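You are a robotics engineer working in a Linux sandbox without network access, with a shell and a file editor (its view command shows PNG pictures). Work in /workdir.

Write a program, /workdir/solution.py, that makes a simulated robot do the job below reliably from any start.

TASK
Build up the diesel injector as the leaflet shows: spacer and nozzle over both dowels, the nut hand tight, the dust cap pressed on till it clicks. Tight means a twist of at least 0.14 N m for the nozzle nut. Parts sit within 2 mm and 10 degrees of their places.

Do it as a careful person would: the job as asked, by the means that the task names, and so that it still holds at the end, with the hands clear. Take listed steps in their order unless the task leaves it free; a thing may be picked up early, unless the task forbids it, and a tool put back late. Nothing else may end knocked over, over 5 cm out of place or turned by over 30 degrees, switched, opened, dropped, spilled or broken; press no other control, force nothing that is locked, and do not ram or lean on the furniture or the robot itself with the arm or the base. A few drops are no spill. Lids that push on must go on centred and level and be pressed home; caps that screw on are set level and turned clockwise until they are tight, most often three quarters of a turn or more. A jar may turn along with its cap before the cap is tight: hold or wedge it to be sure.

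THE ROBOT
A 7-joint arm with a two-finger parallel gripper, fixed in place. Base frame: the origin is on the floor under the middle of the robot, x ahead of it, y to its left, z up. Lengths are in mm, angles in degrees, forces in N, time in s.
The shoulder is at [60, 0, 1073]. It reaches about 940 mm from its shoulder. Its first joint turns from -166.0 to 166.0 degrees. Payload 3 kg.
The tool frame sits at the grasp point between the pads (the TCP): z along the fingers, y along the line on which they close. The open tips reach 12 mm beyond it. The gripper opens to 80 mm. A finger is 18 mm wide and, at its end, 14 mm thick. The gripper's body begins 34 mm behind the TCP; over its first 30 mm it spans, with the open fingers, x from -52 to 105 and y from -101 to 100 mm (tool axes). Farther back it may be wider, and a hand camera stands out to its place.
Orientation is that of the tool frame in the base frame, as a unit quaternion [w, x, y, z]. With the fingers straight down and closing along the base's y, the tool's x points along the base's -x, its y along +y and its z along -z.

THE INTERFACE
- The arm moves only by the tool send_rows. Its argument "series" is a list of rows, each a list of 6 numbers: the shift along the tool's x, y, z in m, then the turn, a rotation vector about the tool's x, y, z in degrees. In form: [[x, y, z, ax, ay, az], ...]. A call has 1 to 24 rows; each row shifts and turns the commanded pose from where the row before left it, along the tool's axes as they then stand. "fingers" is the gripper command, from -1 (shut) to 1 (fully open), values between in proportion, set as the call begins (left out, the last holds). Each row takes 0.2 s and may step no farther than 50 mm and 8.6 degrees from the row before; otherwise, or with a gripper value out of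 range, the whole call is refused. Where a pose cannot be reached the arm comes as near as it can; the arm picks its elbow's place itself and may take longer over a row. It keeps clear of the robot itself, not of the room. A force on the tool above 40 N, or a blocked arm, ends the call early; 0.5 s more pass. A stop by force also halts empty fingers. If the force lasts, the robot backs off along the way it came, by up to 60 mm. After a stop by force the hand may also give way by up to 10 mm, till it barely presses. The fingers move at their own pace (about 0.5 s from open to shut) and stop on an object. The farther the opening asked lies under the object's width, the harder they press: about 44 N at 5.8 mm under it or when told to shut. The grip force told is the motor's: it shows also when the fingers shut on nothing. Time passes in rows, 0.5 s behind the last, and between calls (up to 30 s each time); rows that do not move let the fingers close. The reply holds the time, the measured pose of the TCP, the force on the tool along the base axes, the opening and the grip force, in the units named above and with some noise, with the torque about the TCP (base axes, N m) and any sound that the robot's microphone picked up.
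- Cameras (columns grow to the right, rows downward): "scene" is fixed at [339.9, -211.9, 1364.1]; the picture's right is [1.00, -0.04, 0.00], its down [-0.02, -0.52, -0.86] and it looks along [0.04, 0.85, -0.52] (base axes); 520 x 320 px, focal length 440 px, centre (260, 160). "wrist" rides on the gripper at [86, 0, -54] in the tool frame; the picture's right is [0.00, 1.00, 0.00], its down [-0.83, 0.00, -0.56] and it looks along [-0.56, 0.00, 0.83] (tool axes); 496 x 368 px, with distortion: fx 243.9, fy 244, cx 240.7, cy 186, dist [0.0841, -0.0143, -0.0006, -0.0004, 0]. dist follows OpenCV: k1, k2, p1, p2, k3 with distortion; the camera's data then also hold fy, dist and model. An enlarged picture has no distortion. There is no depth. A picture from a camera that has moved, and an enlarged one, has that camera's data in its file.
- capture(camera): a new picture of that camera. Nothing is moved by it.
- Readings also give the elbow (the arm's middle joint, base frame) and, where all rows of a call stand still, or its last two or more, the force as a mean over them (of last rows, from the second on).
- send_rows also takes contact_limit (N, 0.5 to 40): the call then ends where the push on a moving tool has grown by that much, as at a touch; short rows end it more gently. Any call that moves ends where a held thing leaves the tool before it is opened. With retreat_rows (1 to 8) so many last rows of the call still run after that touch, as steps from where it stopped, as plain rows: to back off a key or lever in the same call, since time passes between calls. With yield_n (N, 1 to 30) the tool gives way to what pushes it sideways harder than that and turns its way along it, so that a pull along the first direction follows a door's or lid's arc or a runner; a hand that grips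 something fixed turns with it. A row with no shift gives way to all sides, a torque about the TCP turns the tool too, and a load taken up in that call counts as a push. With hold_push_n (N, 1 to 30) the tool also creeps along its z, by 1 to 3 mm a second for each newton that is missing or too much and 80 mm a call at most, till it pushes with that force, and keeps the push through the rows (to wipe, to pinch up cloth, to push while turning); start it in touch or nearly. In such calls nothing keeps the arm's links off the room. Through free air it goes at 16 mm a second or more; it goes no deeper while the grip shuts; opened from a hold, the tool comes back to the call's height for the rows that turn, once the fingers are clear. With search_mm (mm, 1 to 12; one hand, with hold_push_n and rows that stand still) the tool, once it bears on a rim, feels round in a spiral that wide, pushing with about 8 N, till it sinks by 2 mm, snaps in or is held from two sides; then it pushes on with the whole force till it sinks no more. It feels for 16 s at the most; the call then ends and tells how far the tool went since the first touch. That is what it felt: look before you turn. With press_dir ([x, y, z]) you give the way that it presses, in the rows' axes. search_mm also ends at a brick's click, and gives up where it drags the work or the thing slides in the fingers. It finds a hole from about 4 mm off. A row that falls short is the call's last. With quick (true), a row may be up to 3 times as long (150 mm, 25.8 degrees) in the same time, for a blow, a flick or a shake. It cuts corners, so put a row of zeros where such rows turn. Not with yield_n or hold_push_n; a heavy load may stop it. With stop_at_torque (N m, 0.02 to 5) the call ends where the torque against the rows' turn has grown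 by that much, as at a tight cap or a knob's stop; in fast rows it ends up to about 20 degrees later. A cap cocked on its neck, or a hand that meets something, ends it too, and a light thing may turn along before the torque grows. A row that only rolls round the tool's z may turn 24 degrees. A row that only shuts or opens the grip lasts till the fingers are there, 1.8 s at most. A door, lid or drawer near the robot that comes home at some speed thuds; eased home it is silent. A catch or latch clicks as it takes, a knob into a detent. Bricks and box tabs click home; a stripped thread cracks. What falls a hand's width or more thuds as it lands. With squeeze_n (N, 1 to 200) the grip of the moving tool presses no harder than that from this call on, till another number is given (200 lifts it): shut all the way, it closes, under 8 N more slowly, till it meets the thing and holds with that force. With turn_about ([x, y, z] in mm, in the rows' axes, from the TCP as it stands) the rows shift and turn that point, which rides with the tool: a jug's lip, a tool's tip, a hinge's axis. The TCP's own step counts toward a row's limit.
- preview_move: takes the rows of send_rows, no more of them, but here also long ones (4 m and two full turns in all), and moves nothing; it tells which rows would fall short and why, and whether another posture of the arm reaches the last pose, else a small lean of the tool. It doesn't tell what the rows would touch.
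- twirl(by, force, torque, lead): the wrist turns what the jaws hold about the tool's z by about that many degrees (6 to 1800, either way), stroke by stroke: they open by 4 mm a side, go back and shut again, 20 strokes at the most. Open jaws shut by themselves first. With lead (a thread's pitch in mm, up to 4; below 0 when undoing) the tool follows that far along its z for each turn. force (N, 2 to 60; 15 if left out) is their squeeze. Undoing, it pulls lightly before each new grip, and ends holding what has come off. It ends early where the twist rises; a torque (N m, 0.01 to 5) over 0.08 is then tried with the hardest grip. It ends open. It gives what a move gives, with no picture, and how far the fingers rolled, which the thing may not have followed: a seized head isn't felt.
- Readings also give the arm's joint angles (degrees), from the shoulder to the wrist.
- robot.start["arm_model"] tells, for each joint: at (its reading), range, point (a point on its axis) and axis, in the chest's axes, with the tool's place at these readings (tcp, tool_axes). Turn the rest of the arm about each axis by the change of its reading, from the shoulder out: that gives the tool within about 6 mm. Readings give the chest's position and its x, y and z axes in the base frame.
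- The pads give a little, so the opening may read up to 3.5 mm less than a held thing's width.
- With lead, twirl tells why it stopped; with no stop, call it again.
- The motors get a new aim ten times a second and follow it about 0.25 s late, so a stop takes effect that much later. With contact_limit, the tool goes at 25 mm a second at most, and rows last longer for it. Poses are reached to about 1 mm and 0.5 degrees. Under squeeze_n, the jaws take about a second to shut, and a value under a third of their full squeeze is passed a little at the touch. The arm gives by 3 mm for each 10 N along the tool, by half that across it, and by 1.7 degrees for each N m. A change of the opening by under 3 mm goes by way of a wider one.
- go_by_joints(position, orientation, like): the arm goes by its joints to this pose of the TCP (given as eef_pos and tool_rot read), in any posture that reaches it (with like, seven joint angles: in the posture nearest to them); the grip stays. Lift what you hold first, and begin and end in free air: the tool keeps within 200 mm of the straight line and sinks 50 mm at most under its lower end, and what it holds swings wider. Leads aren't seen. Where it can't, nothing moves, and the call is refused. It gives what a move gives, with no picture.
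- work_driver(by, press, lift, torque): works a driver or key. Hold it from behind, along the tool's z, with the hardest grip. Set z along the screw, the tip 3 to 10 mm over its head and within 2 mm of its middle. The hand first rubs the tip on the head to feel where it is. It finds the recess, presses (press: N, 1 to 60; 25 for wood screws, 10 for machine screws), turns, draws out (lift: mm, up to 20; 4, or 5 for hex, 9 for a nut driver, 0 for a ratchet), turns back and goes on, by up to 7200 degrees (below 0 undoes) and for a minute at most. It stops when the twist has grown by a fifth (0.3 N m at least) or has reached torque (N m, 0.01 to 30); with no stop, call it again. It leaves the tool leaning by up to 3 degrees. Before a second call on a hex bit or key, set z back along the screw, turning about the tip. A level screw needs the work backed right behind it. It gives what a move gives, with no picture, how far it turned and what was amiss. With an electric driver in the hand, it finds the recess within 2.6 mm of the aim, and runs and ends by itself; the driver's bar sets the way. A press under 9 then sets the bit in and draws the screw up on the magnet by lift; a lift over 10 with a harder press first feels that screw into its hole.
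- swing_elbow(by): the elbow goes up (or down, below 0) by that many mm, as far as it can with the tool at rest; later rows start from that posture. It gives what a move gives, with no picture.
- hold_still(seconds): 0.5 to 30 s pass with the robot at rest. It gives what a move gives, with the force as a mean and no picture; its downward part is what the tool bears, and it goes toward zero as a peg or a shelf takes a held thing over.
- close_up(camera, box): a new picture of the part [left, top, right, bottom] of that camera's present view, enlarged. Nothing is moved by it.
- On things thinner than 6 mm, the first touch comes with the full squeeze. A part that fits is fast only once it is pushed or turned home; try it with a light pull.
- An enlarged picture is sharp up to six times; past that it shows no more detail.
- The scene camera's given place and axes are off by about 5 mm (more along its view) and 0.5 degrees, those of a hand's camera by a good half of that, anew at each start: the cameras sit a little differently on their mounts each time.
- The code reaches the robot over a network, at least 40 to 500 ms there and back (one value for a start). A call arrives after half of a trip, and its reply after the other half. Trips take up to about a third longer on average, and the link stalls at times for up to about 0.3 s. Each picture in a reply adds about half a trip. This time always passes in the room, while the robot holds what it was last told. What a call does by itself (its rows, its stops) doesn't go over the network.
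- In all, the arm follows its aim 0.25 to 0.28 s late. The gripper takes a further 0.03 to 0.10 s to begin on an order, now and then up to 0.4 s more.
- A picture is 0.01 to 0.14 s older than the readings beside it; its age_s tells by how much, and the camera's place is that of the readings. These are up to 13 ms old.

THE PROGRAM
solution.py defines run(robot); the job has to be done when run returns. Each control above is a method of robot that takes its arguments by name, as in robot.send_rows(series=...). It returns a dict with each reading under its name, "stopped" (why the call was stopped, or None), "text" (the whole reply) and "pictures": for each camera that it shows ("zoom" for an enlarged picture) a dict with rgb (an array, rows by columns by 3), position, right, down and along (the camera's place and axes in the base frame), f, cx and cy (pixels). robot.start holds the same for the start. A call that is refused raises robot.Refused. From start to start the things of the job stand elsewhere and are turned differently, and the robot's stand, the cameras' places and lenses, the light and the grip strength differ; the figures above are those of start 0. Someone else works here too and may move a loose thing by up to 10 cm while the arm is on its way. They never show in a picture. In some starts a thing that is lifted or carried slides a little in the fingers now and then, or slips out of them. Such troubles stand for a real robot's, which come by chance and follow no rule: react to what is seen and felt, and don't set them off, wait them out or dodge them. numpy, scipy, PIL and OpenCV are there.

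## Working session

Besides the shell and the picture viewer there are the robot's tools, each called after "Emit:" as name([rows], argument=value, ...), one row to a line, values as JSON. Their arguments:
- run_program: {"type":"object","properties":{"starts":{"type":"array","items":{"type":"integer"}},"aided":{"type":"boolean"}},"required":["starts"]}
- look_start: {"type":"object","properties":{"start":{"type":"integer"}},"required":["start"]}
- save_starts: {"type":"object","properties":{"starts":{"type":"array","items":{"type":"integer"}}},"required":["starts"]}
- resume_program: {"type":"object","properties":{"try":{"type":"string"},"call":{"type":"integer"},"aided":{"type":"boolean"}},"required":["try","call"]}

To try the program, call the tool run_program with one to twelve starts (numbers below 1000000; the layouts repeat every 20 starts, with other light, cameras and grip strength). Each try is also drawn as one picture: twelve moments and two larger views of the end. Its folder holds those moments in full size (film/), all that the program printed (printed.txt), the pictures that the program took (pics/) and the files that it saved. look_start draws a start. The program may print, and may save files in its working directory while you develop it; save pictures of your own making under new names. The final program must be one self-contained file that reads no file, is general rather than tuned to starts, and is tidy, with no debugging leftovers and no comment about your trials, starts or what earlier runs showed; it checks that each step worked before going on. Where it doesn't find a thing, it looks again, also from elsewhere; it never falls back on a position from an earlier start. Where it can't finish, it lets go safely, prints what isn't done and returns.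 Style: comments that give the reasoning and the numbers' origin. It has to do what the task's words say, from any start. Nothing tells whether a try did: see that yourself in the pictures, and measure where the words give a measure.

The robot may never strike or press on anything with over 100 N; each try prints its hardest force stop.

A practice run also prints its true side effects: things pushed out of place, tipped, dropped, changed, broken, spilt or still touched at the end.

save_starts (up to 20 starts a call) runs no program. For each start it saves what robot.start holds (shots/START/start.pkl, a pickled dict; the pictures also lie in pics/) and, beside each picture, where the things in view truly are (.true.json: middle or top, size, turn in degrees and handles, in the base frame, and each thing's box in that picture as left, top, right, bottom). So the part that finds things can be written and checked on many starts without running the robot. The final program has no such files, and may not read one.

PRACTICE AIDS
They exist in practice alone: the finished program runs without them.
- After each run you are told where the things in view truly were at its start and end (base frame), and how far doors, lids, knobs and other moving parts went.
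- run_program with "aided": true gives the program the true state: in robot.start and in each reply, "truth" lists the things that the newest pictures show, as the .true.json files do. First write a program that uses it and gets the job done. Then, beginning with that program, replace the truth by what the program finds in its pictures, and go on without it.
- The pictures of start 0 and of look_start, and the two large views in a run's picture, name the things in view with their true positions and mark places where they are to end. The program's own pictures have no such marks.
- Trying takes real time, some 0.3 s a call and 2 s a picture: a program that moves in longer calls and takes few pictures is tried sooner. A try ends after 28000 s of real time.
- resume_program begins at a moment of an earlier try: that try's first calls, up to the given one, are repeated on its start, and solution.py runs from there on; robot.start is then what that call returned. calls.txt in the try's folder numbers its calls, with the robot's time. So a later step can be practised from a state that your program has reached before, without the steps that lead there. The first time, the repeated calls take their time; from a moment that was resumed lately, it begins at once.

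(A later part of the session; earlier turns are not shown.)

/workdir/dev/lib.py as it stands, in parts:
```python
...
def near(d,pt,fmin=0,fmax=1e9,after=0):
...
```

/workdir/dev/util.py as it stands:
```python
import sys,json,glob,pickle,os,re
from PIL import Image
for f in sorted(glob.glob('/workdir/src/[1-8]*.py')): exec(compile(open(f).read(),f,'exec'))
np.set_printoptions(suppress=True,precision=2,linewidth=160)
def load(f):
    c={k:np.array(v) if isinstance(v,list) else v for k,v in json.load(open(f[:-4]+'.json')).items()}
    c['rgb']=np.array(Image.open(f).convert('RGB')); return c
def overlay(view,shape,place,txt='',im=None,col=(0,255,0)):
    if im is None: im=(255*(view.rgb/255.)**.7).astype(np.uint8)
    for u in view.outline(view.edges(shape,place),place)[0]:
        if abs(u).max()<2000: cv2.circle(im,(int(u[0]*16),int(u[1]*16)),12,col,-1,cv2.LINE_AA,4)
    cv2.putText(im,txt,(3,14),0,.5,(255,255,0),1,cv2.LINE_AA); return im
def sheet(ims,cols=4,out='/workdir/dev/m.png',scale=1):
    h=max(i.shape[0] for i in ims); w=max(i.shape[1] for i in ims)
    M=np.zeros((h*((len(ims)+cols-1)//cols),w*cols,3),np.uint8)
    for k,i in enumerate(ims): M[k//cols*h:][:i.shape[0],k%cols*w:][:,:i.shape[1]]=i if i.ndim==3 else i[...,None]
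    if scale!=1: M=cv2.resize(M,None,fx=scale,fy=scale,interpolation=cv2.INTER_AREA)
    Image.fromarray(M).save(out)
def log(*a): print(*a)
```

Emit:
run_program(starts=[21,22,25,26,27,29,30,31])

```text
start 21: the program ran to its end; ended at 870 s after 538 calls; force stops 2, the hardest at 40 N; side effects: none; picture: runs/022_start21/film.png
truly, at the start (base frame, mm): spacer disc middle [578.0, 398.0, 745.0], turned -161.0 degrees; injector nozzle middle [768.0, 165.0, 759.0], turned 18.0 degrees; nozzle nut middle [738.0, 49.0, 762.0], turned -61.0 degrees; red dust cap middle [514.0, -6.0, 753.0], turned 107.0 degrees; white nut tray middle [640.0, -140.0, 746.0], turned -90.0 degrees
truly, at the end (base frame, mm): spacer disc middle [655.0, 70.0, 851.0], turned -90.0 degrees; injector nozzle middle [523.0, 154.0, 747.0], turned 109.0 degrees; nozzle nut middle [738.0, 49.0, 762.0], turned -61.0 degrees; red dust cap middle [514.0, -6.0, 753.0], turned 107.0 degrees; white nozzle tray middle [640.0, 280.0, 746.0], turned -90.0 degrees; white nut tray middle [640.0, -140.0, 746.0], turned -90.0 degrees; leaflet middle [934.0, 59.0, 873.0], turned -79.0 degrees
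Stopped: the nozzle could not be put on. Not done: nozzle, nut, dust cap.

start 22: the program ran to its end; ended at 534 s after 299 calls; force stops 0; side effects: none; picture: runs/022_start22/film.png
truly, at the start (base frame, mm): spacer disc middle [361.0, 622.0, 745.0], turned -92.0 degrees; injector nozzle middle [300.0, 685.0, 759.0], turned 147.0 degrees; nozzle nut middle [244.0, 406.0, 762.0], turned 4.0 degrees; red dust cap middle [95.0, 493.0, 753.0], turned -5.0 degrees; white nozzle tray middle [78.0, 757.0, 746.0], turned -45.0 degrees; white nut tray middle [375.0, 460.0, 746.0], turned -45.0 degrees
truly, at the end (base frame, mm): nozzle nut middle [237.0, 619.0, 856.0], turned 83.0 degrees; red dust cap middle [237.0, 619.0, 885.0], turned -11.0 degrees; leaflet middle [455.0, 811.0, 873.0], turned -58.0 degrees; white nut tray middle [375.0, 460.0, 746.0], turned -45.0 degrees; white nozzle tray middle [78.0, 757.0, 746.0], turned -45.0 degrees

start 25: the program ran to its end; ended at 404 s after 241 calls; force stops 0; side effects: none; picture: runs/022_start25/film.png
truly, at the start (base frame, mm): spacer disc middle [689.0, 125.0, 745.0], turned -32.0 degrees; injector nozzle middle [765.0, 77.0, 759.0], turned -64.0 degrees; nozzle nut middle [744.0, 135.0, 762.0], turned 97.0 degrees; red dust cap middle [771.0, -42.0, 753.0], turned 63.0 degrees
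truly, at the end (base frame, mm): nozzle nut middle [655.0, 20.0, 856.0], turned 136.0 degrees; red dust cap middle [655.0, 20.0, 885.0], turned -59.0 degrees; leaflet middle [923.0, -64.0, 873.0], turned -85.0 degrees; white nozzle tray middle [640.0, 230.0, 746.0], turned -90.0 degrees; white nut tray middle [640.0, -190.0, 746.0], turned -90.0 degrees

start 26: the program ran to its end; ended at 415 s after 228 calls; force stops 0; side effects: none; picture: runs/022_start26/film.png
truly, at the start (base frame, mm): spacer disc middle [316.0, 563.0, 749.0], turned -45.0 degrees; injector nozzle middle [385.0, 584.0, 759.0], turned -27.0 degrees; nozzle nut middle [362.0, 334.0, 762.0], turned 147.0 degrees; red dust cap middle [439.0, 320.0, 753.0], turned -176.0 degrees; white nozzle tray middle [273.0, 511.0, 746.0], turned -45.0 degrees; leaflet middle [519.0, 721.0, 873.0], turned -42.0 degrees; white nut tray middle [552.0, 283.0, 746.0], turned -45.0 degrees
truly, at the end (base frame, mm): nozzle nut middle [414.0, 442.0, 856.0], turned -179.0 degrees; red dust cap middle [414.0, 442.0, 885.0], turned -175.0 degrees; white nozzle tray middle [273.0, 511.0, 746.0], turned -45.0 degrees; white nut tray middle [552.0, 283.0, 746.0], turned -45.0 degrees; leaflet middle [519.0, 721.0, 873.0], turned -42.0 degrees

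start 27: the program ran to its end; ended at 355 s after 210 calls; force stops 0; side effects: none; picture: runs/022_start27/film.png
truly, at the start (base frame, mm): spacer disc middle [205.0, 685.0, 745.0], turned 71.0 degrees; injector nozzle middle [458.0, 603.0, 759.0], turned 69.0 degrees; nozzle nut middle [341.0, 443.0, 762.0], turned 143.0 degrees; red dust cap middle [406.0, 401.0, 753.0], turned -136.0 degrees
truly, at the end (base frame, mm): nozzle nut middle [449.0, 477.0, 856.0], turned -179.0 degrees; red dust cap middle [449.0, 477.0, 885.0], turned -87.0 degrees; white nut tray middle [587.0, 318.0, 746.0], turned -45.0 degrees; white nozzle tray middle [290.0, 615.0, 746.0], turned -45.0 degrees; leaflet middle [689.0, 654.0, 873.0], turned -56.0 degrees

start 29: the program ran to its end; ended at 383 s after 203 calls; force stops 0; side effects: none; picture: runs/022_start29/film.png
truly, at the start (base frame, mm): spacer disc middle [516.0, 548.0, 745.0], turned 140.0 degrees; injector nozzle middle [267.0, 477.0, 759.0], turned -163.0 degrees; nozzle nut middle [321.0, 528.0, 762.0], turned -41.0 degrees; red dust cap middle [590.0, 284.0, 753.0], turned 9.0 degrees; white nozzle tray middle [255.0, 721.0, 746.0], turned -45.0 degrees
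truly, at the end (base frame, mm): nozzle nut middle [414.0, 583.0, 856.0], turned 9.0 degrees; red dust cap middle [414.0, 583.0, 885.0], turned 37.0 degrees; leaflet middle [622.0, 775.0, 873.0], turned -40.0 degrees; white nozzle tray middle [255.0, 721.0, 746.0], turned -45.0 degrees; white nut tray middle [552.0, 424.0, 746.0], turned -45.0 degrees

start 30: the program ran to its end; ended at 383 s after 228 calls; force stops 0; side effects: none; picture: runs/022_start30/film.png
truly, at the start (base frame, mm): spacer disc middle [224.0, 434.0, 745.0], turned -126.0 degrees; injector nozzle middle [255.0, 479.0, 759.0], turned -153.0 degrees; nozzle nut middle [194.0, 500.0, 762.0], turned 14.0 degrees; red dust cap middle [344.0, 634.0, 753.0], turned 31.0 degrees; white nut tray middle [481.0, 354.0, 746.0], turned -45.0 degrees
truly, at the end (base frame, mm): nozzle nut middle [343.0, 513.0, 856.0], turned -49.0 degrees; red dust cap middle [343.0, 513.0, 885.0], turned 85.0 degrees; leaflet middle [443.0, 742.0, 873.0], turned -46.0 degrees; white nozzle tray middle [184.0, 651.0, 746.0], turned -45.0 degrees; white nut tray middle [481.0, 354.0, 746.0], turned -45.0 degrees

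start 31: the program ran to its end; ended at 1484 s after 593 calls; force stops 0; side effects: none; picture: runs/022_start31/film.png
truly, at the start (base frame, mm): spacer disc middle [128.0, 401.0, 745.0], turned -35.0 degrees; injector nozzle middle [332.0, 234.0, 759.0], turned 154.0 degrees; nozzle nut middle [373.0, 216.0, 762.0], turned 49.0 degrees; red dust cap middle [410.0, 264.0, 753.0], turned 109.0 degrees; white nut tray middle [516.0, 247.0, 746.0], turned -45.0 degrees
truly, at the end (base frame, mm): nozzle nut middle [378.0, 407.0, 856.0], turned 123.0 degrees; red dust cap middle [378.0, 407.0, 885.0], turned 71.0 degrees; leaflet middle [576.0, 618.0, 873.0], turned -52.0 degrees; white nut tray middle [516.0, 247.0, 746.0], turned -45.0 degrees; white nozzle tray middle [219.0, 544.0, 746.0], turned -45.0 degrees
```

```bash
cd /workdir && cat dev/show.sh; cat runs/022_start21/printed.txt | head; grep -n "" runs/022_start21/log.txt | grep -vE '  id ' | cut -c1-200 | head -220
```

```text
#!/bin/bash
# brief log of a run
for d in $(ls -d /workdir/runs/$1_start* | sort -t t -k4 -n); do echo "== $d"; grep -vE '^  id|^held at first|^settled|^press|^down|changed by as much|^near [1-9]' $d/log.txt | sed -e 's/array//g' -e 's/; the commanded pose is now the measured one//' | cut -c1-${2:-170}; done
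Stopped: the nozzle could not be put on. Not done: nozzle, nut, dust cap.
1:LS [655.24  69.88 846.06] 90.1 [-3.07 -0.37 -2.81] 6 0.40948993943588785
18:survey 42.2 0 [('spacer', [578.0, 397.0, 745.0], 0), ('nozzle', [769.0, 164.0, 759.0], 0), ('nut', [739.0, 48.0, 762.0], 0), ('dust cap', [514.0, -7.0, 753.0], 0)]
19:choose 22.9 32.0 wrist 44 lean 0 open 30 pen 0.0 strain 0.0 rank 0
21:above [(1.39, 'spacer', array([-0.18,  0.93,  0.18]))]
22:near 1.42 [-0.07 -0.04  0.16]
23:grip [100 -24  36 -27] 17.1 [ 0.49  0.35 13.18] at [577.76 397.45 740.12] 19.0 0
24:held at first 1.12
25:held 1.1 [ 0.68 -0.01 13.21] [ 0.25 -0.11 -8.85]
26:settled [-0.18 -0.08  0.83]
27:down [-0.08  0.42  0.23] [-1.9 -0.7  6. ]
28:held at first 0.77
29:held 0.77 [ 0.62 -0.12 13.41] [ 0.04 -0.13 -0.07]
30:height 0.03
31:  off 3 [-0.78 -1.48  3.13]  
32:on injector spacer 0.9 [-0.06  0.45 -0.  ] 0.2 0.3
33:DONE spacer 163.0
37:survey 171.8 0 [('nozzle', [769.0, 164.0, 759.0], 0), ('nut', [739.0, 48.0, 762.0], 0), ('dust cap', [514.0, -7.0, 753.0], 0)]
38:choose 15.2 25.5 wrist -3 lean -12 open 26 pen 6.0 strain 0.5 rank 0
39:  off 3 [-2.81 -0.09 -3.15]  
41:above [(1.46, 'nozzle', array([0.32, 0.82, 0.16]))]
42:  off 3 [2.87 1.59 2.28]  
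43:near 1.24 [-0.16  0.23 -0.04]
44:grip [ 89 -35  30  26] 7.6 [ 4.86  0.56 26.08] at [768.96 164.9  739.68] 18.0 0
45:  > send_rows 203.9 stopped in row 9: the held thing left the tool; the commanded pose is now the measured one thud [0.6, 0.1, -0.2] 0.0
46:  off 3 [-1.94 -2.2  -3.26]  
50:survey 210.5 0 [('nozzle', [777.0, 156.0, 747.0], 101), ('nut', [739.0, 48.0, 762.0], 0), ('dust cap', [514.0, -7.0, 753.0], 0)]
51:choose 6.1 -26.9 wrist 210 lean 20 open 50 pen 21.0 strain 32.0 rank 0
52:  off 3 [2.66 1.39 3.64]  
53:  off 3 [0.55 3.78 1.51]  
55:above [(1.34, 'nozzle', array([-1.02,  0.54,  0.23]))]
56:  off 3 [-1.38 -2.52 -1.86]  
57:near 1.22 [0.39 0.13 0.18]
58:grip [  90  -40   23 -191] 37.1 [ -1.34 -19.63   3.66] at [764.29 170.49 750.62] -2.9 102
59:choose 16.5 -4.0 wrist 165 lean -2 open 49 pen 34.8 strain 1.2 rank 0
60:put down [ 135  -36   27 -138] [527.99 152.44 754.46] 101.21135827920683
61:  > send_rows 264.3 stopped in row 8: the force on the tool changed by as much as was asked; the commanded pose now lies on the row's line, as far along as the tool got None [-1.4, -0.8, 1.3] 37.1
62:  off 3 [-2.24 -0.3  -2.56]  
66:survey 277.4 0 [('nozzle', [529.0, 149.0, 747.0], 102), ('nut', [739.0, 48.0, 762.0], 0), ('dust cap', [514.0, -7.0, 753.0], 0)]
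67:choose 5.5 17.2 wrist 65 lean -25 open 30 pen 8.2 strain 0.2 rank 0
68:  off 3 [3.35 0.18 1.23]  
70:above [(1.11, 'nozzle', array([ 0.14,  0.95, -0.14]))]
71:near 1.06 [-0.16 -0.12  0.47]
72:grip [ 140   26    3 -101] 7.0 [-21.6   -1.81  15.11] at [532.23 167.53 751.29] 15.5 101
73:choose 15.0 23.3 wrist 82 lean 58 open 26 pen 8.4 strain 0.4 rank 0
74:  > send_rows 309.3 stopped in row 8: the held thing left the tool; the commanded pose is now the measured one thud [1.6, 2.8, -1.4] 0.1
75:  off 3 [ 0.1  -3.4  -0.36]  
79:survey 316.6 0 [('nozzle', [553.0, 177.0, 747.0], 102), ('nut', [739.0, 48.0, 762.0], 0), ('dust cap', [514.0, -7.0, 753.0], 0)]
80:choose 4.8 15.7 wrist 55 lean 40 open 30 pen 9.0 strain 0.1 rank 0
82:above [(1.3, 'nozzle', array([-0.08,  0.51,  0.41]))]
83:near 1.4 [-0.2   0.01  0.18]
84:grip [103 -58  83 -10] 7.1 [15.61  1.28 21.7 ] at [547.32 159.64 751.12] -70.7 102
85:choose 22.1 19.5 wrist -63 lean -41 open 26 pen 11.4 strain 1.1 rank 0
86:  > send_rows 345.6 stopped in row 7: the held thing left the tool; the commanded pose is now the measured one None [0.0, 0.3, -0.1] 0.0
90:survey 351.9 0 [('nozzle', [556.0, 186.0, 747.0], 102), ('nut', [739.0, 48.0, 762.0], 0), ('dust cap', [514.0, -7.0, 753.0], 0)]
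91:choose 4.2 17.8 wrist 55 lean 48 open 30 pen 6.3 strain 0.1 rank 0
93:above [(1.24, 'nozzle', array([-0.17,  0.72,  0.14]))]
94:near 1.21 [ 0.03 -0.04  0.21]
95:grip [ 95 -60  94  -9] 7.1 [14.25 -0.73 23.24] at [550.62 168.64 750.92] -155.8 102
96:choose 22.8 22.1 wrist -62 lean -38 open 26 pen 8.8 strain 1.1 rank 0
97:put down [144   4   6  87] [519.86 160.03 769.6 ] 15.885664500702154
98:  > send_rows 391.9 stopped in row 8: the force on the tool changed by as much as was asked; the commanded pose now lies on the row's line, as far along as the tool got None [-0.3, 0.0, 1.5] 7.1
102:survey 400.4 0 [('nozzle', [522.0, 159.0, 758.0], 0), ('nut', [739.0, 48.0, 762.0], 0), ('dust cap', [514.0, -7.0, 753.0], 0)]
103:choose 36.8 31.6 wrist 82 lean 0 open 26 pen 0.0 strain 0.4 rank 0
104:  off 3 [ 4.94 -1.47 -1.57]  
106:above [(1.37, 'nozzle', array([-0.12,  0.6 ,  0.19]))]
107:  off 3 [-3.1   0.06  2.13]  
108:near 1.36 [-0.1  -0.23  0.25]
109:grip [132 -65  35 -36] 7.7 [ 0.72  0.39 25.44] at [522.17 159.3  739.86] 118.8 0
110:  > send_rows 429.4 None thud [-1.1, 0.3, -0.4] 0.1
111:  > send_rows 430.3 stopped in row 1: the held thing left the tool; the commanded pose is now the measured one None [0.2, 0.0, 0.2] 0.1
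112:  off 3 [  0.13   0.5  -49.56] time_s: 430.3 [118.8, -29.1, -100.8, 136.6, -42.0, 45.8, -50.5]
116:survey 437.0 0 [('nozzle', [602.0, 181.0, 751.0], 111), ('nut', [738.0, 48.0, 762.0], 0), ('dust cap', [514.0, -7.0, 753.0], 0)]
117:choose 10.9 9.5 wrist 88 lean 20 open 50 pen 21.0 strain 0.4 rank 0
119:above [(1.3, 'nozzle', array([ 1.01,  1.35, -3.07]))]
120:near 1.35 [ 0.04  0.06 -0.18]
121:grip [118  12  29 -85] 37.0 [ -1.03 -17.53   5.04] at [620.55 187.63 751.32] -96.1 102
122:choose 22.0 -2.2 wrist 90 lean -2 open 49 pen 33.8 strain 0.5 rank 0
123:put down [ 137   34   22 -114] [526.65 151.29 755.88] 100.96918972649456
124:  > send_rows 478.2 stopped in row 8: the force on the tool changed by as much as was asked; the commanded pose now lies on the row's line, as far along as the tool got None [-0.7, -0.2, -0.2] 37.
128:survey 487.3 0 [('nozzle', [525.0, 152.0, 748.0], 101), ('nut', [738.0, 48.0, 762.0], 0), ('dust cap', [514.0, -7.0, 753.0], 0)]
129:choose 17.8 13.4 wrist -7 lean -1 open 30 pen 18.1 strain 0.5 rank 0
131:above [(0.97, 'nozzle', array([ 0.39,  0.87, -0.82]))]
132:near 1.16 [ 0.36 -0.29 -0.05]
133:grip [133  24  17  -8] 16.9 [0.17 1.22 2.84] at [543.2  155.08 751.55] -67.1 102
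134:choose 16.6 0.8 wrist -7 lean 10 open 29 pen 30.7 strain 0.5 rank 0
135:put down [127  18  37  -4] [544.51 155.17 754.64] 90.64426071001262
136:  > send_rows 528.9 stopped in row 8: the force on the tool changed by as much as was asked; the commanded pose now lies on the row's line, as far along as the tool got None [0.2, 0.1, 0.8] 16.9
140:survey 536.7 0 [('nozzle', [525.0, 151.0, 747.0], 101), ('nut', [739.0, 48.0, 762.0], 0), ('dust cap', [514.0, -7.0, 753.0], 0)]
141:choose 19.6 13.4 wrist -9 lean -1 open 30 pen 18.1 strain 0.5 rank 0
143:above [(0.99, 'nozzle', array([0.15, 0.51, 0.07]))]
144:near 1.12 [ 0.11  0.08 -0.1 ]
145:grip [133  22  16  -5] 16.7 [-0.62  0.9   2.91] at [542.97 153.46 751.1 ] -57.7 101
146:choose 18.5 0.9 wrist -9 lean 10 open 29 pen 30.6 strain 0.5 rank 0
147:put down [127  17  36  -1] [543.75 154.87 754.64] 90.21147760980968
148:  off 3 [0.35 2.83 3.84]  
149:  off 3 [-3.54 -1.7  -3.76]  
153:survey 581.5 0 [('nozzle', [523.0, 152.0, 748.0], 101), ('nut', [739.0, 48.0, 762.0], 0), ('dust cap', [514.0, -7.0, 753.0], 0)]
154:choose 20.0 13.4 wrist -11 lean -1 open 30 pen 18.1 strain 0.6 rank 0
155:  off 3 [5.31 2.09 1.04]  
156:  off 3 [-2.19 -2.41 -2.32]  
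158:above [(1.03, 'nozzle', array([ 0.19,  0.48, -1.14]))]
159:near 1.12 [ 0.26  0.21 -0.06]
160:grip [134  21  16  -3] 17.2 [-0.01  0.77  4.27] at [541.71 153.87 751.43] -58.1 101
161:choose 19.2 0.8 wrist -11 lean 10 open 29 pen 30.7 strain 0.6 rank 0
162:  off 3 [-0.6   0.42  3.76]  
163:put down [127  16  36   0] [544.6  154.48 754.64] 90.45714102389766
164:  > send_rows 612.4 stopped in row 8: the force on the tool changed by as much as was asked; the commanded pose now lies on the row's line, as far along as the tool got None [-0.1, -0.9, 0.6] 16.9
168:survey 619.9 0 [('nozzle', [523.0, 152.0, 748.0], 101), ('nut', [739.0, 48.0, 762.0], 0), ('dust cap', [514.0, -7.0, 753.0], 0)]
169:choose 18.4 13.4 wrist -8 lean -1 open 30 pen 18.1 strain 0.5 rank 0
170:  off 3 [-1.32 -1.28  4.27]  
172:above [(0.95, 'nozzle', array([ 0.07,  0.51, -0.81]))]
173:near 1.12 [0.35 0.11 0.03]
174:  > send_rows 643.7 stopped in row 3: the force on the tool changed by as much as was asked; the commanded pose now lies on the row's line, as far along as the tool got None [-0.5, 0.2, -0.1] 30.4
175:grip [134  17  16  -2] 17.0 [1.16 0.79 1.03] at [541.36 154.71 751.74] -65.1 102
176:choose 17.1 0.8 wrist -8 lean 10 open 29 pen 30.6 strain 0.5 rank 0
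177:put down [127  14  36   0] [545.14 155.39 754.64] 90.44785110439882
178:  > send_rows 651.4 stopped in row 8: the force on the tool passed its limit at 40 N (the readings are from after the stop); the commanded pose is now the measured one None [0.5, -0.3, -1.7] 17.0
182:survey 659.2 0 [('nozzle', [524.0, 152.0, 747.0], 101), ('nut', [739.0, 48.0, 762.0], 0), ('dust cap', [514.0, -7.0, 753.0], 0)]
183:choose 19.2 13.4 wrist -9 lean -1 open 30 pen 18.1 strain 0.5 rank 0
184:  off 3 [-1.8  -3.05 -1.86]  
185:  off 3 [2.3  2.75 1.37]  
187:above [(0.94, 'nozzle', array([-0.03,  0.52,  0.1 ]))]
188:near 1.12 [ 0.23  0.02 -0.28]
189:grip [134  16  16   0] 16.9 [-0.74 -0.27  2.5 ] at [542.6  154.13 751.11] -66.2 101
190:choose 17.7 0.8 wrist -10 lean 10 open 29 pen 30.6 strain 0.5 rank 0
191:put down [128  12  36   2] [543.43 155.98 754.64] 90.42937613265744
195:survey 699.3 0 [('nozzle', [522.0, 154.0, 747.0], 101), ('nut', [738.0, 48.0, 762.0], 0), ('dust cap', [514.0, -7.0, 753.0], 0)]
196:choose 16.3 13.4 wrist -8 lean -1 open 30 pen 18.1 strain 0.5 rank 0
198:above [(0.94, 'nozzle', array([ 0.52,  0.8 , -0.05]))]
199:near 1.09 [ 0.14  0.28 -0.39]
200:grip [134  12  16   2] 17.1 [0.25 0.23 3.72] at [540.57 157.41 750.78] -69.3 101
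201:choose 16.8 0.8 wrist -8 lean 10 open 29 pen 30.6 strain 0.5 rank 0
202:put down [127  11  36   2] [544.6  156.15 754.64] 90.42946458836279
206:survey 739.6 0 [('nozzle', [522.0, 153.0, 747.0], 102), ('nut', [739.0, 48.0, 762.0], 0), ('dust cap', [514.0, -7.0, 753.0], 0)]
207:choose 18.0 13.4 wrist -9 lean -1 open 30 pen 18.1 strain 0.5 rank 0
209:above [(0.94, 'nozzle', array([0.25, 0.49, 0.18]))]
210:  off 3 [-3.65 -0.12  0.48]  
211:near 1.13 [ 0.4   0.19 -0.15]
212:grip [134  10  15   4] 16.8 [0.12 0.76 1.99] at [540.43 155.33 751.6 ] -67.5 102
213:choose 18.1 0.8 wrist -9 lean 10 open 29 pen 30.7 strain 0.5 rank 0
214:put down [127   9  36   4] [544.28 155.15 754.64] 90.52255519288758
215:  > send_rows 774.0 stopped in row 8: the force on the tool passed its limit at 40 N (the readings are from after the stop); the commanded pose is now the measured one None [0.5, 0.3, -1.4] 16.8
219:survey 781.5 0 [('nozzle', [524.0, 154.0, 747.0], 102), ('nut', [739.0, 48.0, 762.0], 0), ('dust cap', [514.0, -7.0, 753.0], 0)]
220:choose 15.9 13.4 wrist -8 lean -1 open 30 pen 18.1 strain 0.5 rank 0
221:  off 3 [-0.98 -1.42  3.45]  
223:above [(0.91, 'nozzle', array([-0.24,  0.5 ,  0.13]))]
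224:near 1.15 [ 0.44 -0.03 -0.37]
225:  > send_rows 815.0 stopped in row 3: the force on the tool changed by as much as was asked; the commanded pose now lies on the row's line, as far along as the tool got None [-0.2, -0.1, 0.6] 29.5
226:grip [134   8  15   4] 16.8 [-0.06 -0.16  1.62] at [541.71 157.05 751.18] -71.5 101
227:choose 16.6 0.8 wrist -8 lean 10 open 29 pen 30.6 strain 0.5 rank 0
228:put down [127   7  36   4] [543.88 156.45 754.64] 90.3676946470668
229:  > send_rows 823.0 stopped in row 8: the force on the tool changed by as much as was asked; the commanded pose now lies on the row's line, as far along as the tool got None [0.3, 0.8, 0.3] 16.8
230:  off 3 [ 0.32  4.05 -1.06]  
231:  off 3 [-0.74 -3.2   1.34]  
235:survey 832.6 0 [('nozzle', [524.0, 154.0, 748.0], 101), ('nut', [739.0, 48.0, 762.0], 0), ('dust cap', [514.0, -7.0, 753.0], 0)]
236:choose 15.6 13.4 wrist -7 lean -1 open 30 pen 18.1 strain 0.5 rank 0
238:above [(0.93, 'nozzle', array([ 0.55,  0.99, -1.02]))]
239:near 1.16 [-0.19  0.27 -0.09]
240:grip [134   6  15   5] 17.1 [-0.65 -0.47  2.07] at [542.45 158.45 750.84] -73.3 101
241:choose 15.9 0.9 wrist -7 lean 10 open 29 pen 30.6 strain 0.5 rank 0
242:put down [127   5  35   5] [543.3  156.89 754.64] 90.22920424409129
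243:  off 3 [0.6  1.01 3.06]  
```

View /workdir/runs/022_start21/film.png

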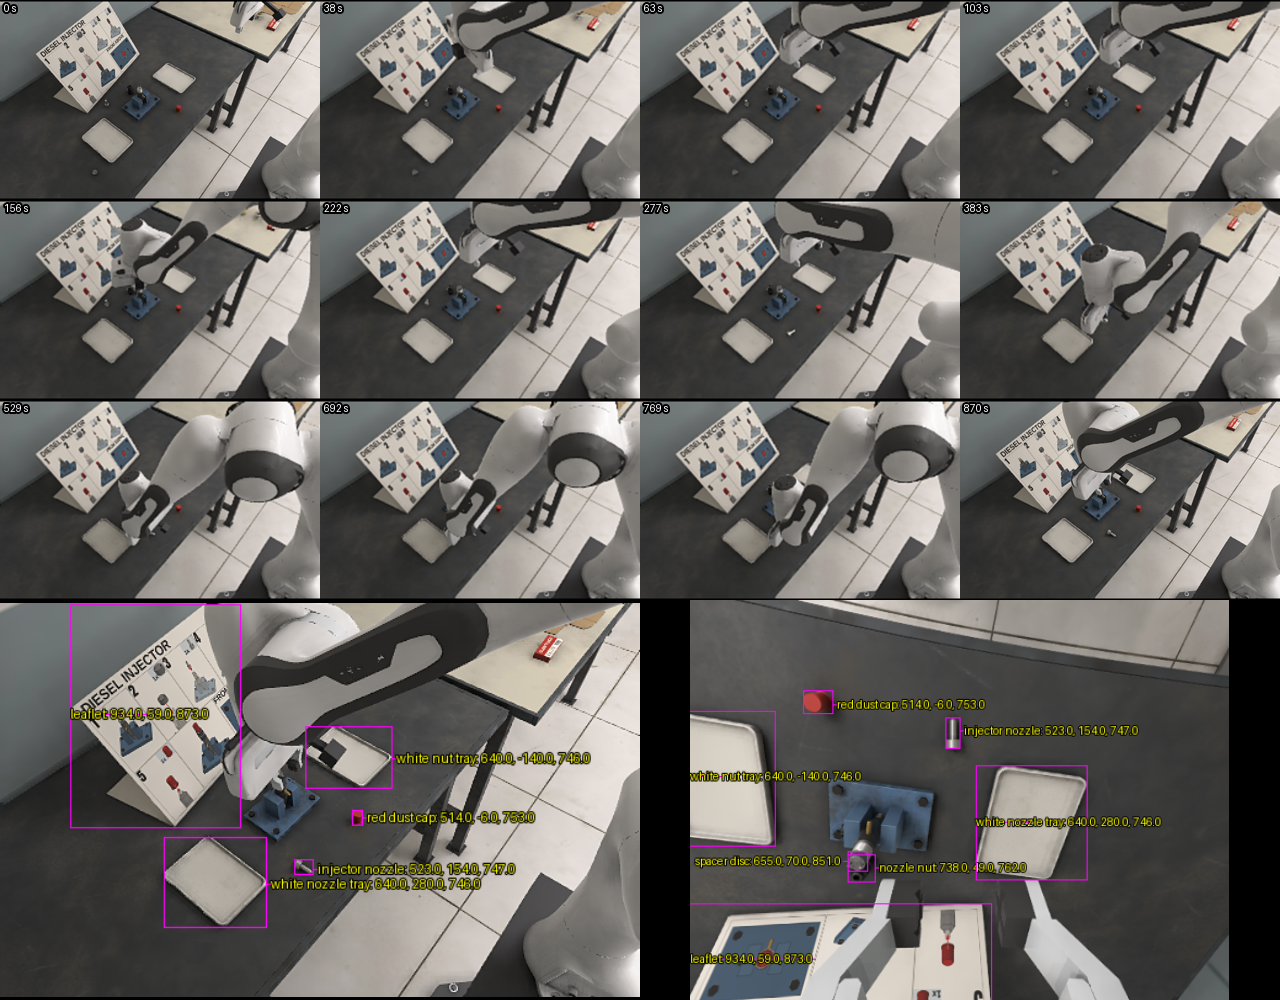

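```bash
cd /workdir && for s in 31 22; do echo == $s; grep -vE '^  id|^held at first|^settled|^press|^down|changed by as much|^near [1-9]|^  off 3' runs/022_start$s/log.txt | sed -e 's/array//g' -e 's/; the commanded pose is now the measured one//' | cut -c1-180; done; grep -c "left the tool" runs/022_*/log.txt
```

```text
== 31
LS [378.33 406.18 846.23] 134.8 [1.81 2.65 0.3 ] 6 0.23502120633667004
survey 42.6 0 [('spacer', [126.0, 402.0, 745.0], 0), ('nozzle', [330.0, 235.0, 759.0], 0), ('nut', [371.0, 217.0, 762.0], 0), ('dust cap', [408.0, 265.0, 754.0], 0)]
choose 28.0 32.0 wrist 43 lean 0 open 30 pen 0.0 strain 0.0 rank 0
above [(1.38, 'spacer', ([ 2.07, -0.92, -0.36]))]
grip [148 -52  13   3] 16.6 [-0.27  1.15 13.25] at [128.37 400.65 740.64] 145.3 0
held 1.12 [-0.52  0.09 13.79] [-0.51  0.21 -6.01]
held 0.92 [-0.75 -0.28 13.66] [-0.09 -0.04 -0.23]
height 0.12
on injector spacer 0.95 [ 0.1  -0.17  0.01] 0.3 0.2
DONE spacer 98.0
survey 104.2 0 [('nozzle', [330.0, 235.0, 759.0], 0), ('nut', [371.0, 217.0, 763.0], 0), ('dust cap', [408.0, 265.0, 754.0], 0)]
choose 15.8 31.1 wrist -42 lean 0 open 26 pen 0.0 strain 0.9 rank 0
above [(1.33, 'nozzle', ([ 1.35, -0.28,  0.13]))]
grip [156 -54  10  87] 7.8 [-0.91  1.11 28.22] at [332.12 233.89 739.88] 153.7 0
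  > send_rows 131.1 stopped in row 7: the held thing left the tool None [-3.5, 1.5, 1.7] 0.1
survey 136.8 0 [('nozzle', [331.0, 239.0, 759.0], 0), ('nut', [372.0, 217.0, 763.0], 0), ('dust cap', [408.0, 265.0, 754.0], 0)]
choose 15.7 31.2 wrist -38 lean 0 open 26 pen 0.0 strain 0.8 rank 0
above [(1.38, 'nozzle', ([ 1.6 , -0.42,  0.01]))]
grip [156 -55  11  85] 8.0 [-2.03 -0.01 26.55] at [332.21 238.03 740.43] 157.3 0
  > send_rows 164.0 stopped in row 8: the held thing left the tool None [0.9, 0.2, -0.2] 0.0
survey 169.4 0 [('nozzle', [357.0, 266.0, 747.0], 102), ('nut', [371.0, 217.0, 762.0], 0), ('dust cap', [408.0, 265.0, 754.0], 0)]
choose 12.5 10.7 wrist -82 lean 0 open 50 pen 20.0 strain 1.3 rank 0
above [(1.25, 'nozzle', ([ 1.79, -0.54,  0.6 ]))]
grip [146  69  22  37] 37.3 [  0.92 -18.75   2.29] at [344.97 252.6  752.01] 84.3 100
choose 24.6 -2.5 wrist -53 lean 1 open 49 pen 33.5 strain 1.0 rank 0
put down [135  57  32  15] [531.99  83.6  753.58] 100.44482674904758
survey 211.6 0 [('nozzle', [532.0, 82.0, 746.0], 102), ('nut', [372.0, 217.0, 762.0], 0), ('dust cap', [408.0, 265.0, 754.0], 0)]
choose 7.0 18.0 wrist 36 lean 40 open 30 pen 8.9 strain 0.1 rank 0
above [(1.31, 'nozzle', ([ 1.65, -0.95,  0.86]))]
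grip [107 -43  79   0] 6.9 [16.41 -0.19 21.19] at [521.32  68.38 751.41] 128.7 102
choose 39.1 22.1 wrist 76 lean -41 open 26 pen 9.6 strain 0.3 rank 0
put down [138 -40  23 -72] [538.18  83.94 770.18] 21.124739464543143
survey 255.7 0 [('nozzle', [535.0, 84.0, 758.0], 0), ('nut', [372.0, 217.0, 762.0], 0), ('dust cap', [408.0, 265.0, 754.0], 0)]
choose 31.9 31.8 wrist 24 lean 0 open 26 pen 0.0 strain 0.2 rank 0
above [(1.44, 'nozzle', ([ 2.14, -1.19,  0.68]))]
grip [134 -60  31  19] 7.9 [-0.28 -0.31 27.25] at [536.61  83.02 739.95] 12.9 0
held 1.21 [-0.62  0.31 26.94] [-0.26 -0.27 -1.3 ]
held 0.98 [-0.54  0.25 26.88] [-0.14 -0.08 -0.31]
height -0.01
on injector nozzle 1.32 [ 0.41 -0.27 10.34] 0.5 0.0
DONE nozzle 305.3
survey 312.8 0 [('nut', [371.0, 217.0, 762.0], 0), ('dust cap', [408.0, 265.0, 754.0], 0)]
choose 29.0 31.4 wrist -11 lean 0 open 39 pen 0.0 strain 0.6 rank 0
above [(1.29, 'nut', ([ 1.47, -0.7 ,  0.47]))]
grip [152 -59  16  59] 23.9 [-0.62  0.4  33.11] at [372.98 215.85 740.48] -11.1 0
  > send_rows 337.1 stopped in row 10: the held thing left the tool thud [-1.6, -1.3, 1.2] 0.0
on injector nut -0.51 [ -1.07   1.8  -12.67] 0.3 11.0
on injector nut -0.46 [ -3.27   1.29 -12.93] 1.7 -28.5
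on injector nut -0.45 [ 1.5  -0.5  -9.96] 0.1 5.6
on injector nut -0.37 [  2.14   2.04 -13.7 ] 3.1 -4.7
survey 357.5 0 [('nut', [335.0, 175.0, 753.0], 94), ('dust cap', [408.0, 265.0, 754.0], 0)]
choose 28.4 13.9 wrist 50 lean 1 open 39 pen 18.1 strain 0.0 rank 0
above [(1.05, 'nut', ([ 1.69, -0.11, -0.4 ]))]
near 0.72 [0.28 0.11 0.26]
survey 388.5 0 [('nut', [335.0, 175.0, 753.0], 94), ('dust cap', [408.0, 265.0, 754.0], 0)]
choose 34.4 13.9 wrist 52 lean 1 open 39 pen 18.1 strain 0.1 rank 0
above [(1.11, 'nut', ([ 2.19,  1.92, -2.62]))]
near 0.77 [-0.   -0.4   2.14]
survey 591.0 1 [('nut', [335.0, 176.0, 752.0], 92), ('dust cap', [408.0, 265.0, 754.0], 0)]
choose 34.2 13.9 wrist 55 lean 1 open 39 pen 18.1 strain 0.1 rank 0
above [(0.91, 'nut', ([ 1.83, -2.08,  1.14]))]
near 0.68 [ 0.24 -0.45  0.33]
survey 814.8 1 [('nut', [335.0, 175.0, 753.0], 92), ('dust cap', [408.0, 265.0, 754.0], 0)]
choose 22.7 13.2 wrist 51 lean 15 open 39 pen 18.8 strain 0.1 rank 0
above [(1.19, 'nut', ([ 1.56, -0.97,  0.4 ]))]
grip [150 -81  57  14] 26.9 [33.62  0.72  9.52] at [333.   152.15 754.76] -48.6 94
choose 30.2 0.8 wrist 70 lean 10 open 39 pen 30.9 strain 0.2 rank 0
put down [130 -76  59 -17] [533.94  96.14 757.16] 88.74714026478601
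survey 1035.0 1 [('nut', [530.0, 86.0, 753.0], 93), ('dust cap', [408.0, 265.0, 754.0], 0)]
choose 6.3 20.1 wrist 70 lean 40 open 39 pen 5.9 strain 0.2 rank 0
above [(1.24, 'nut', ([ 1.56, -0.82,  0.25]))]
grip [117 -79  91  -8] 26.9 [22.18 -0.05 19.94] at [528.35  63.23 754.82] -49.6 93
choose 33.0 27.4 wrist 70 lean -41 open 39 pen 4.3 strain 0.2 rank 0
put down [136 -75  36 -45] [538.92  90.95 772.74] 12.586079034927675
survey 1265.6 1 [('nut', [537.0, 83.0, 763.0], 0), ('dust cap', [408.0, 265.0, 754.0], 0)]
choose 33.5 31.9 wrist 38 lean 0 open 39 pen 0.0 strain 0.1 rank 0
above [(1.13, 'nut', ([ 1.74, -0.52, -0.56]))]
grip [131 -83  57  16] 23.6 [ 0.4  -0.48 33.02] at [538.79  82.48 740.38] 74.4 0
held 1.17 [ 0.53 -0.15 33.45] [-0.36  0.45  0.14]
held 0.97 [ 0.57  0.37 33.23] [-0.44  0.14 -0.19]
height -0.06
on injector nut 1.05 [-0.22  0.45 -6.49] 0.3 -11.8
twirl 1376.5 [378.2 406.6 869.4] None
  > twirl 1420.6 the twist at the wrist rose to the torque asked for None [-0.2, 0.6, -0.6] 37.7
twirl 1420.6 [378.7 406.4 867.6] the twist at the wrist rose to the torque asked for
on injector nut 1.0 [ -0.36  -0.15 -12.23] 0.3 -12.3
DONE nut 1424.8
survey 1432.8 0 [('dust cap', [408.0, 264.0, 754.0], 0)]
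choose 13.1 31.5 wrist 97 lean 0 open 34 pen 0.0 strain 0.5 rank 0
above [(1.4, 'dust cap', ([ 1.59, -0.69,  0.25]))]
grip [144 -36  13 -66] 20.5 [ 0.3   0.32 16.57] at [409.63 264.21 739.93] -0.0 0
held 1.16 [ 0.9  -0.22 16.53] [-0.19  0.28  0.03]
held 1.18 [ 0.46 -0.1  16.21] [ 0.11  0.25 -0.01]
height -1.44
on injector dust cap 1.29 [-0.32  0.23 26.09] 0.4 -0.0
DONE dust cap 1481.7
== 22
LS [237.17 618.51 845.79] 134.8 [-1.17 -0.54  1.09] 6 0.4648319544305929
survey 42.0 0 [('spacer', [362.0, 622.0, 745.0], 0), ('nozzle', [302.0, 687.0, 759.0], 0), ('nut', [245.0, 406.0, 762.0], 0), ('dust cap', [96.0, 494.0, 753.0], 0)]
choose 10.1 29.4 wrist -24 lean 0 open 30 pen 0.0 strain 0.7 rank 0
above [(1.33, 'spacer', ([-0.78, -0.75, -0.62]))]
grip [ 90 -16  40  36] 17.2 [ 0.12  0.21 13.99] at [361.   621.6  739.81] 87.6 0
held 1.06 [ 0.73  0.04 13.82] [ 0.09 -0.04 -0.12]
held 1.07 [ 0.61 -0.33 13.89] [ 0.04  0.1  -0.17]
height 15.82
held 1.09 [ 0.68 -0.36 13.73] [0.06 0.08 0.27]
held 0.76 [ 0.33 -0.51 13.86] [ 0.02 -0.37  0.13]
height -0.05
on injector spacer 0.91 [-0.24 -0.94  1.61] 1.0 -0.5
grip [105 -25  45 -25] 17.2 [ 0.52  0.65 13.2 ] at [236.93 617.58 847.4 ] 134.3 1
held 1.13 [-0.46  0.29 15.13] [ 0.73 -0.99 -0.81]
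held 1.17 [ 0.07 -0.26 14.95] [-0.1   0.22  0.08]
height 16.96
held 1.15 [ 0.02 -0.29 15.03] [ 0.09 -0.07 -0.06]
held 0.89 [-0.25  0.08 14.95] [ 0.04 -0.1  -0.11]
height -0.04
on injector spacer 0.78 [-0.01  0.51 -0.07] 0.2 0.6
DONE spacer 196.1
survey 269.9 1 [('nozzle', [302.0, 686.0, 759.0], 0), ('nut', [245.0, 406.0, 762.0], 0), ('dust cap', [96.0, 494.0, 753.0], 0)]
choose 12.4 26.8 wrist 22 lean 0 open 26 pen 5.0 strain 0.2 rank 0
above [(1.5, 'nozzle', ([-1.81, -0.15, -0.52]))]
grip [ 78 -34  51   1] 7.9 [ 0.14  0.1  33.91] at [300.49 685.77 739.29] 146.4 0
held 1.12 [ 0.05 -0.35 33.63] [-0.1  -0.91 -0.21]
held 1.07 [-0.01 -0.39 33.8 ] [-0.04 -0.1  -0.09]
height -0.39
on injector nozzle 1.41 [ 0.54  0.3  10.32] 0.6 -0.3
DONE nozzle 304.5
survey 310.6 0 [('nut', [245.0, 406.0, 762.0], 0), ('dust cap', [96.0, 494.0, 753.0], 0)]
choose 32.3 31.3 wrist -24 lean 0 open 39 pen 0.0 strain 0.7 rank 0
above [(1.3, 'nut', ([-0.53, -0.32,  0.29]))]
grip [144 -32  16  55] 23.7 [-1.2  -0.22 33.72] at [244.72 405.99 739.48] 4.0 0
held 1.16 [-0.02 -0.41 33.54] [ 0.18 -0.04  2.13]
held 0.82 [-0.21 -0.25 33.37] [-0.01 -0.02 -0.01]
height -0.06
on injector nut 0.97 [-0.32  0.39 -6.16] 0.3 6.6
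twirl 428.7 [236.8 619.  870.9] None
  > twirl 471.2 the twist at the wrist rose to the torque asked for None [0.7, -0.6, 0.5] 37.1
twirl 471.2 [237.1 617.8 870.1] the twist at the wrist rose to the torque asked for
on injector nut 0.86 [ -0.06   0.36 -12.13] 0.2 7.4
DONE nut 475.5
survey 482.1 0 [('dust cap', [96.0, 494.0, 753.0], 0)]
choose 39.3 32.0 wrist 41 lean 0 open 34 pen 0.0 strain 0.0 rank 0
above [(1.41, 'dust cap', ([-0.96, -0.91,  0.41]))]
grip [136  -9  16 -27] 20.8 [ 0.02 -0.3  16.49] at [ 94.98 493.28 739.71] -0.0 0
held 1.07 [ 0.33  0.05 16.65] [-0.05  0.14  0.  ]
held 1.14 [ 0.15 -0.1  16.32] [ 0.02 -0.01 -0.  ]
height -0.41
  > send_rows 526.7 None snap [-1.3, -0.7, 9.1] 20.8
on injector dust cap 1.23 [-0.31  0.13 26.03] 0.2 -0.0
DONE dust cap 532.0
runs/022_start21/log.txt:4
runs/022_start22/log.txt:0
runs/022_start25/log.txt:0
runs/022_start26/log.txt:0
runs/022_start27/log.txt:0
runs/022_start29/log.txt:0
runs/022_start30/log.txt:0
runs/022_start31/log.txt:3
```

```bash
cd /workdir && cat dev/lib.py | head -70; grep -n "dust cap" runs/02[01]_start*/log.txt | grep -E "survey" | grep -vE "'dust cap', \[[^]]*\], 0\)" | cut -c1-200
```

```text
exec(open('/workdir/dev/util.py').read())
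def pics(d): return sorted(glob.glob(d+'/pics/*zoom.png'),key=lambda f:int(f.split('/')[-1].split('_')[0]))
def cal(d):
    m=re.search(r'LS \[(.*?)\] (\S+) \[(.*?)\]',open(d+'/log.txt').read())
    return upright(np.array(m[1].split(),float),float(m[2])),pose(np.array(m[3].split(),float))
def near(d,pt,fmin=0,fmax=1e9,after=0):
    body,E=cal(d); out=[]
    for f in pics(d):
        c=json.load(open(f[:-4]+'.json'))
        if not fmin<c['f']<fmax or int(f.split('/')[-1].split('_')[0])<after: continue
        v=View(load(f),E); u=v.project(np.array(pt,float))
        if v.shows(u,8):
            im=(255*(v.rgb/255.)**.7).astype(np.uint8); cv2.circle(im,tuple(map(int,u)),int(25*v.f/length(v.eye-pt)),(0,255,0),1); cv2.putText(im,f[9:-9],(3,14),0,.5,(255,255,0),1,cv2.LINE_AA); out.append(im)
    return out
def mount_of(d):
    n=int(d.split('start')[1]); s=pickle.load(open('/workdir/shots/%d/start.pkl'%n,'rb'))
    w,x,y,z=s['tool_rot']; T=pose(s['eef_pos']); T[:3,:3]=Rotation.from_quat([x,y,z,w]).as_matrix()
    return inverse(T)@stated_frame(s['pictures']['wrist'])
def held_views(d,part,lo,hi,opening):
    body,E=cal(d); M=mount_of(d); out=[]
    for f in pics(d):
        c=json.load(open(f[:-4]+'.json')); T=stated_frame(c)@inverse(M)
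        if length((T-body)[:2,3])<6 and lo<(T-body)[2,3]<hi:
            p=apply(inverse(stated_frame(c)),apply(T,(0,0,part.grip-part.shape.height/2)))
            if abs(496*p[2]/c['f']/(30+1.2*part.shape.height)-1)<.09: out.append((f,View(load(f),E,(T,opening)),T))
    return out
runs/020_start5/log.txt:193:survey 713.1 0 [('dust cap', [582.0, -65.0, 752.0], 91)]
runs/020_start5/log.txt:198:survey 736.6 0 [('dust cap', [582.0, -65.0, 752.0], 91)]
runs/020_start6/log.txt:195:survey 663.7 2 [('dust cap', [446.0, 409.0, 763.0], 91)]
runs/020_start6/log.txt:250:survey 763.0 2 [('dust cap', [446.0, 409.0, 763.0], 91)]
runs/020_start6/log.txt:279:survey 814.4 1 [('dust cap', [445.0, 409.0, 763.0], 91)]
runs/020_start6/log.txt:308:survey 870.9 1 [('dust cap', [446.0, 409.0, 763.0], 91)]
runs/020_start6/log.txt:316:survey 892.6 0 [('dust cap', [446.0, 409.0, 763.0], 91)]
runs/020_start6/log.txt:323:survey 916.3 0 [('dust cap', [446.0, 409.0, 763.0], 91)]
runs/020_start6/log.txt:342:survey 959.7 1 [('dust cap', [445.0, 409.0, 763.0], 91)]
runs/020_start6/log.txt:365:survey 1011.8 1 [('dust cap', [446.0, 409.0, 763.0], 91)]
runs/020_start6/log.txt:372:survey 1030.6 0 [('dust cap', [446.0, 409.0, 763.0], 91)]
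runs/020_start6/log.txt:381:survey 1058.0 0 [('dust cap', [446.0, 409.0, 763.0], 91)]
runs/020_start6/log.txt:430:survey 1142.8 2 [('dust cap', [445.0, 409.0, 763.0], 91)]
runs/020_start6/log.txt:484:survey 1244.2 2 [('dust cap', [446.0, 409.0, 763.0], 91)]
runs/020_start6/log.txt:512:survey 1294.3 1 [('dust cap', [446.0, 409.0, 763.0], 91)]
runs/020_start6/log.txt:541:survey 1354.3 1 [('dust cap', [446.0, 409.0, 763.0], 91)]
runs/020_start6/log.txt:549:survey 1376.0 0 [('dust cap', [446.0, 409.0, 763.0], 91)]
```

```bash
cd /workdir && cat dev/util.py 2>/dev/null | head -60; cat dev/t19.py; cat dev/g.py; cat dev/ed.py
```

```text
import sys,json,glob,pickle,os,re
from PIL import Image
for f in sorted(glob.glob('/workdir/src/[1-8]*.py')): exec(compile(open(f).read(),f,'exec'))
np.set_printoptions(suppress=True,precision=2,linewidth=160)
def load(f):
    c={k:np.array(v) if isinstance(v,list) else v for k,v in json.load(open(f[:-4]+'.json')).items()}
    c['rgb']=np.array(Image.open(f).convert('RGB')); return c
def overlay(view,shape,place,txt='',im=None,col=(0,255,0)):
    if im is None: im=(255*(view.rgb/255.)**.7).astype(np.uint8)
    for u in view.outline(view.edges(shape,place),place)[0]:
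        if abs(u).max()<2000: cv2.circle(im,(int(u[0]*16),int(u[1]*16)),12,col,-1,cv2.LINE_AA,4)
    cv2.putText(im,txt,(3,14),0,.5,(255,255,0),1,cv2.LINE_AA); return im
def sheet(ims,cols=4,out='/workdir/dev/m.png',scale=1):
    h=max(i.shape[0] for i in ims); w=max(i.shape[1] for i in ims)
    M=np.zeros((h*((len(ims)+cols-1)//cols),w*cols,3),np.uint8)
    for k,i in enumerate(ims): M[k//cols*h:][:i.shape[0],k%cols*w:][:,:i.shape[1]]=i if i.ndim==3 else i[...,None]
    if scale!=1: M=cv2.resize(M,None,fx=scale,fy=scale,interpolation=cv2.INTER_AREA)
    Image.fromarray(M).save(out)
def log(*a): print(*a)
# offline: identify fallen parts in the survey pictures of harness runs
exec(open('/workdir/dev/lib.py').read())
import time
_log=log
def log(*a): pass
CASES=[('runs/021_start10',NOZZLE_PART,(422,304,755),140,9999),('runs/021_start11',SPACER_PART,(237,461,749),60,235),('runs/021_start2',NUT_PART,(-86,777,753),790,975),
('runs/020_start9',SPACER_PART,(470,366,749),60,999),('runs/020_start6',CAP_PART,(446,409,763),480,700),('runs/021_start11',SPACER_PART,(234,393,749),380,480),('runs/020_start5',NUT_PART,(484,97,754),370,410)]
ims=[]
for d,part,pt,lo,hi in CASES:
    body,E=cal(d); B=Bench(body); pt=np.array(pt,float); n=0
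    for f in pics(d):
        c=json.load(open(f[:-4]+'.json'))
        if c['f']==min(c['f'],260) and not B.trays: B.map(View(load(f),E))
        if not lo<int(f.split('/')[-1].split('_')[0])<hi or c['f']<550: continue
        v=View(load(f),E)
        if not v.shows(v.project(pt),70) or n>5: continue
        n+=1; t=time.time(); p=v.on_plane(v.project(pt),B.height+12)+(4,-5,0)
        s=list(sights(B,v,p,22,[part],standing))
        for po in fallen,propped:
            if max(x.score for x in s)<CLEAR: s+=sights(B,v,p,22,[part],po)
        b=max(s,key=lambda x:x.score)
        print(f[5:-9],part.name,[(round(x.score,2),round(tilt_of(x.place))) for x in s],middle_of(part,b.place)-pt,'%.1fs'%(time.time()-t))
        u=v.project(pt).astype(int); im=overlay(v,part.shape,b.place); im=cv2.copyMakeBorder(im,130,130,130,130,0)[u[1]+10:u[1]+250,u[0]+10:u[0]+250].copy()
        cv2.putText(im,'%s %.2f'%(f.split('/')[-1][:-9],b.score),(3,14),0,.5,(255,255,0),1,cv2.LINE_AA); ims.append(im)
sheet(ims,8)
import sys,numpy as np,cv2
from PIL import Image
out,cols,*fs=sys.argv[1:]; cols=int(cols)
ims=[]
for f in fs:
    im=(255*(np.array(Image.open(f).convert('RGB'))/255.)**.6).astype(np.uint8)
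    cv2.putText(im,'/'.join(f.split('/')[-3::2])[:-9],(3,14),0,.5,(255,255,0),1,cv2.LINE_AA); ims.append(im)
h=max(i.shape[0] for i in ims); w=max(i.shape[1] for i in ims)
M=np.zeros((h*((len(ims)+cols-1)//cols),w*cols,3),np.uint8)
for k,i in enumerate(ims): M[k//cols*h:][:i.shape[0],k%cols*w:][:,:i.shape[1]]=i
Image.fromarray(M).save(out)
def sub(f,a,b):
    f='/workdir/src/'+f if '/' not in f else f
    s=open(f).read(); assert s.count(a)==1,(f,a,s.count(a)); open(f,'w').write(s.replace(a,b))
def cut(f,a,b,new):
    f='/workdir/src/'+f if '/' not in f else f
    s=open(f).read(); i=s.index(a); j=s.index(b,i); open(f,'w').write(s[:i]+new+s[j:])
```

```bash
cd /workdir && cat > dev/t20.py <<'E'
exec(open('/workdir/dev/lib.py').read())
ims=near('runs/020_start5',(582,-65,752),fmin=200,after=380)[-8:]+near('runs/020_start6',(446,409,763),fmin=200,after=500)[:200:12][:8]
print(len(ims)); sheet(ims,4,scale=.8)
E
python3 dev/t20.py
```

```text
16
```

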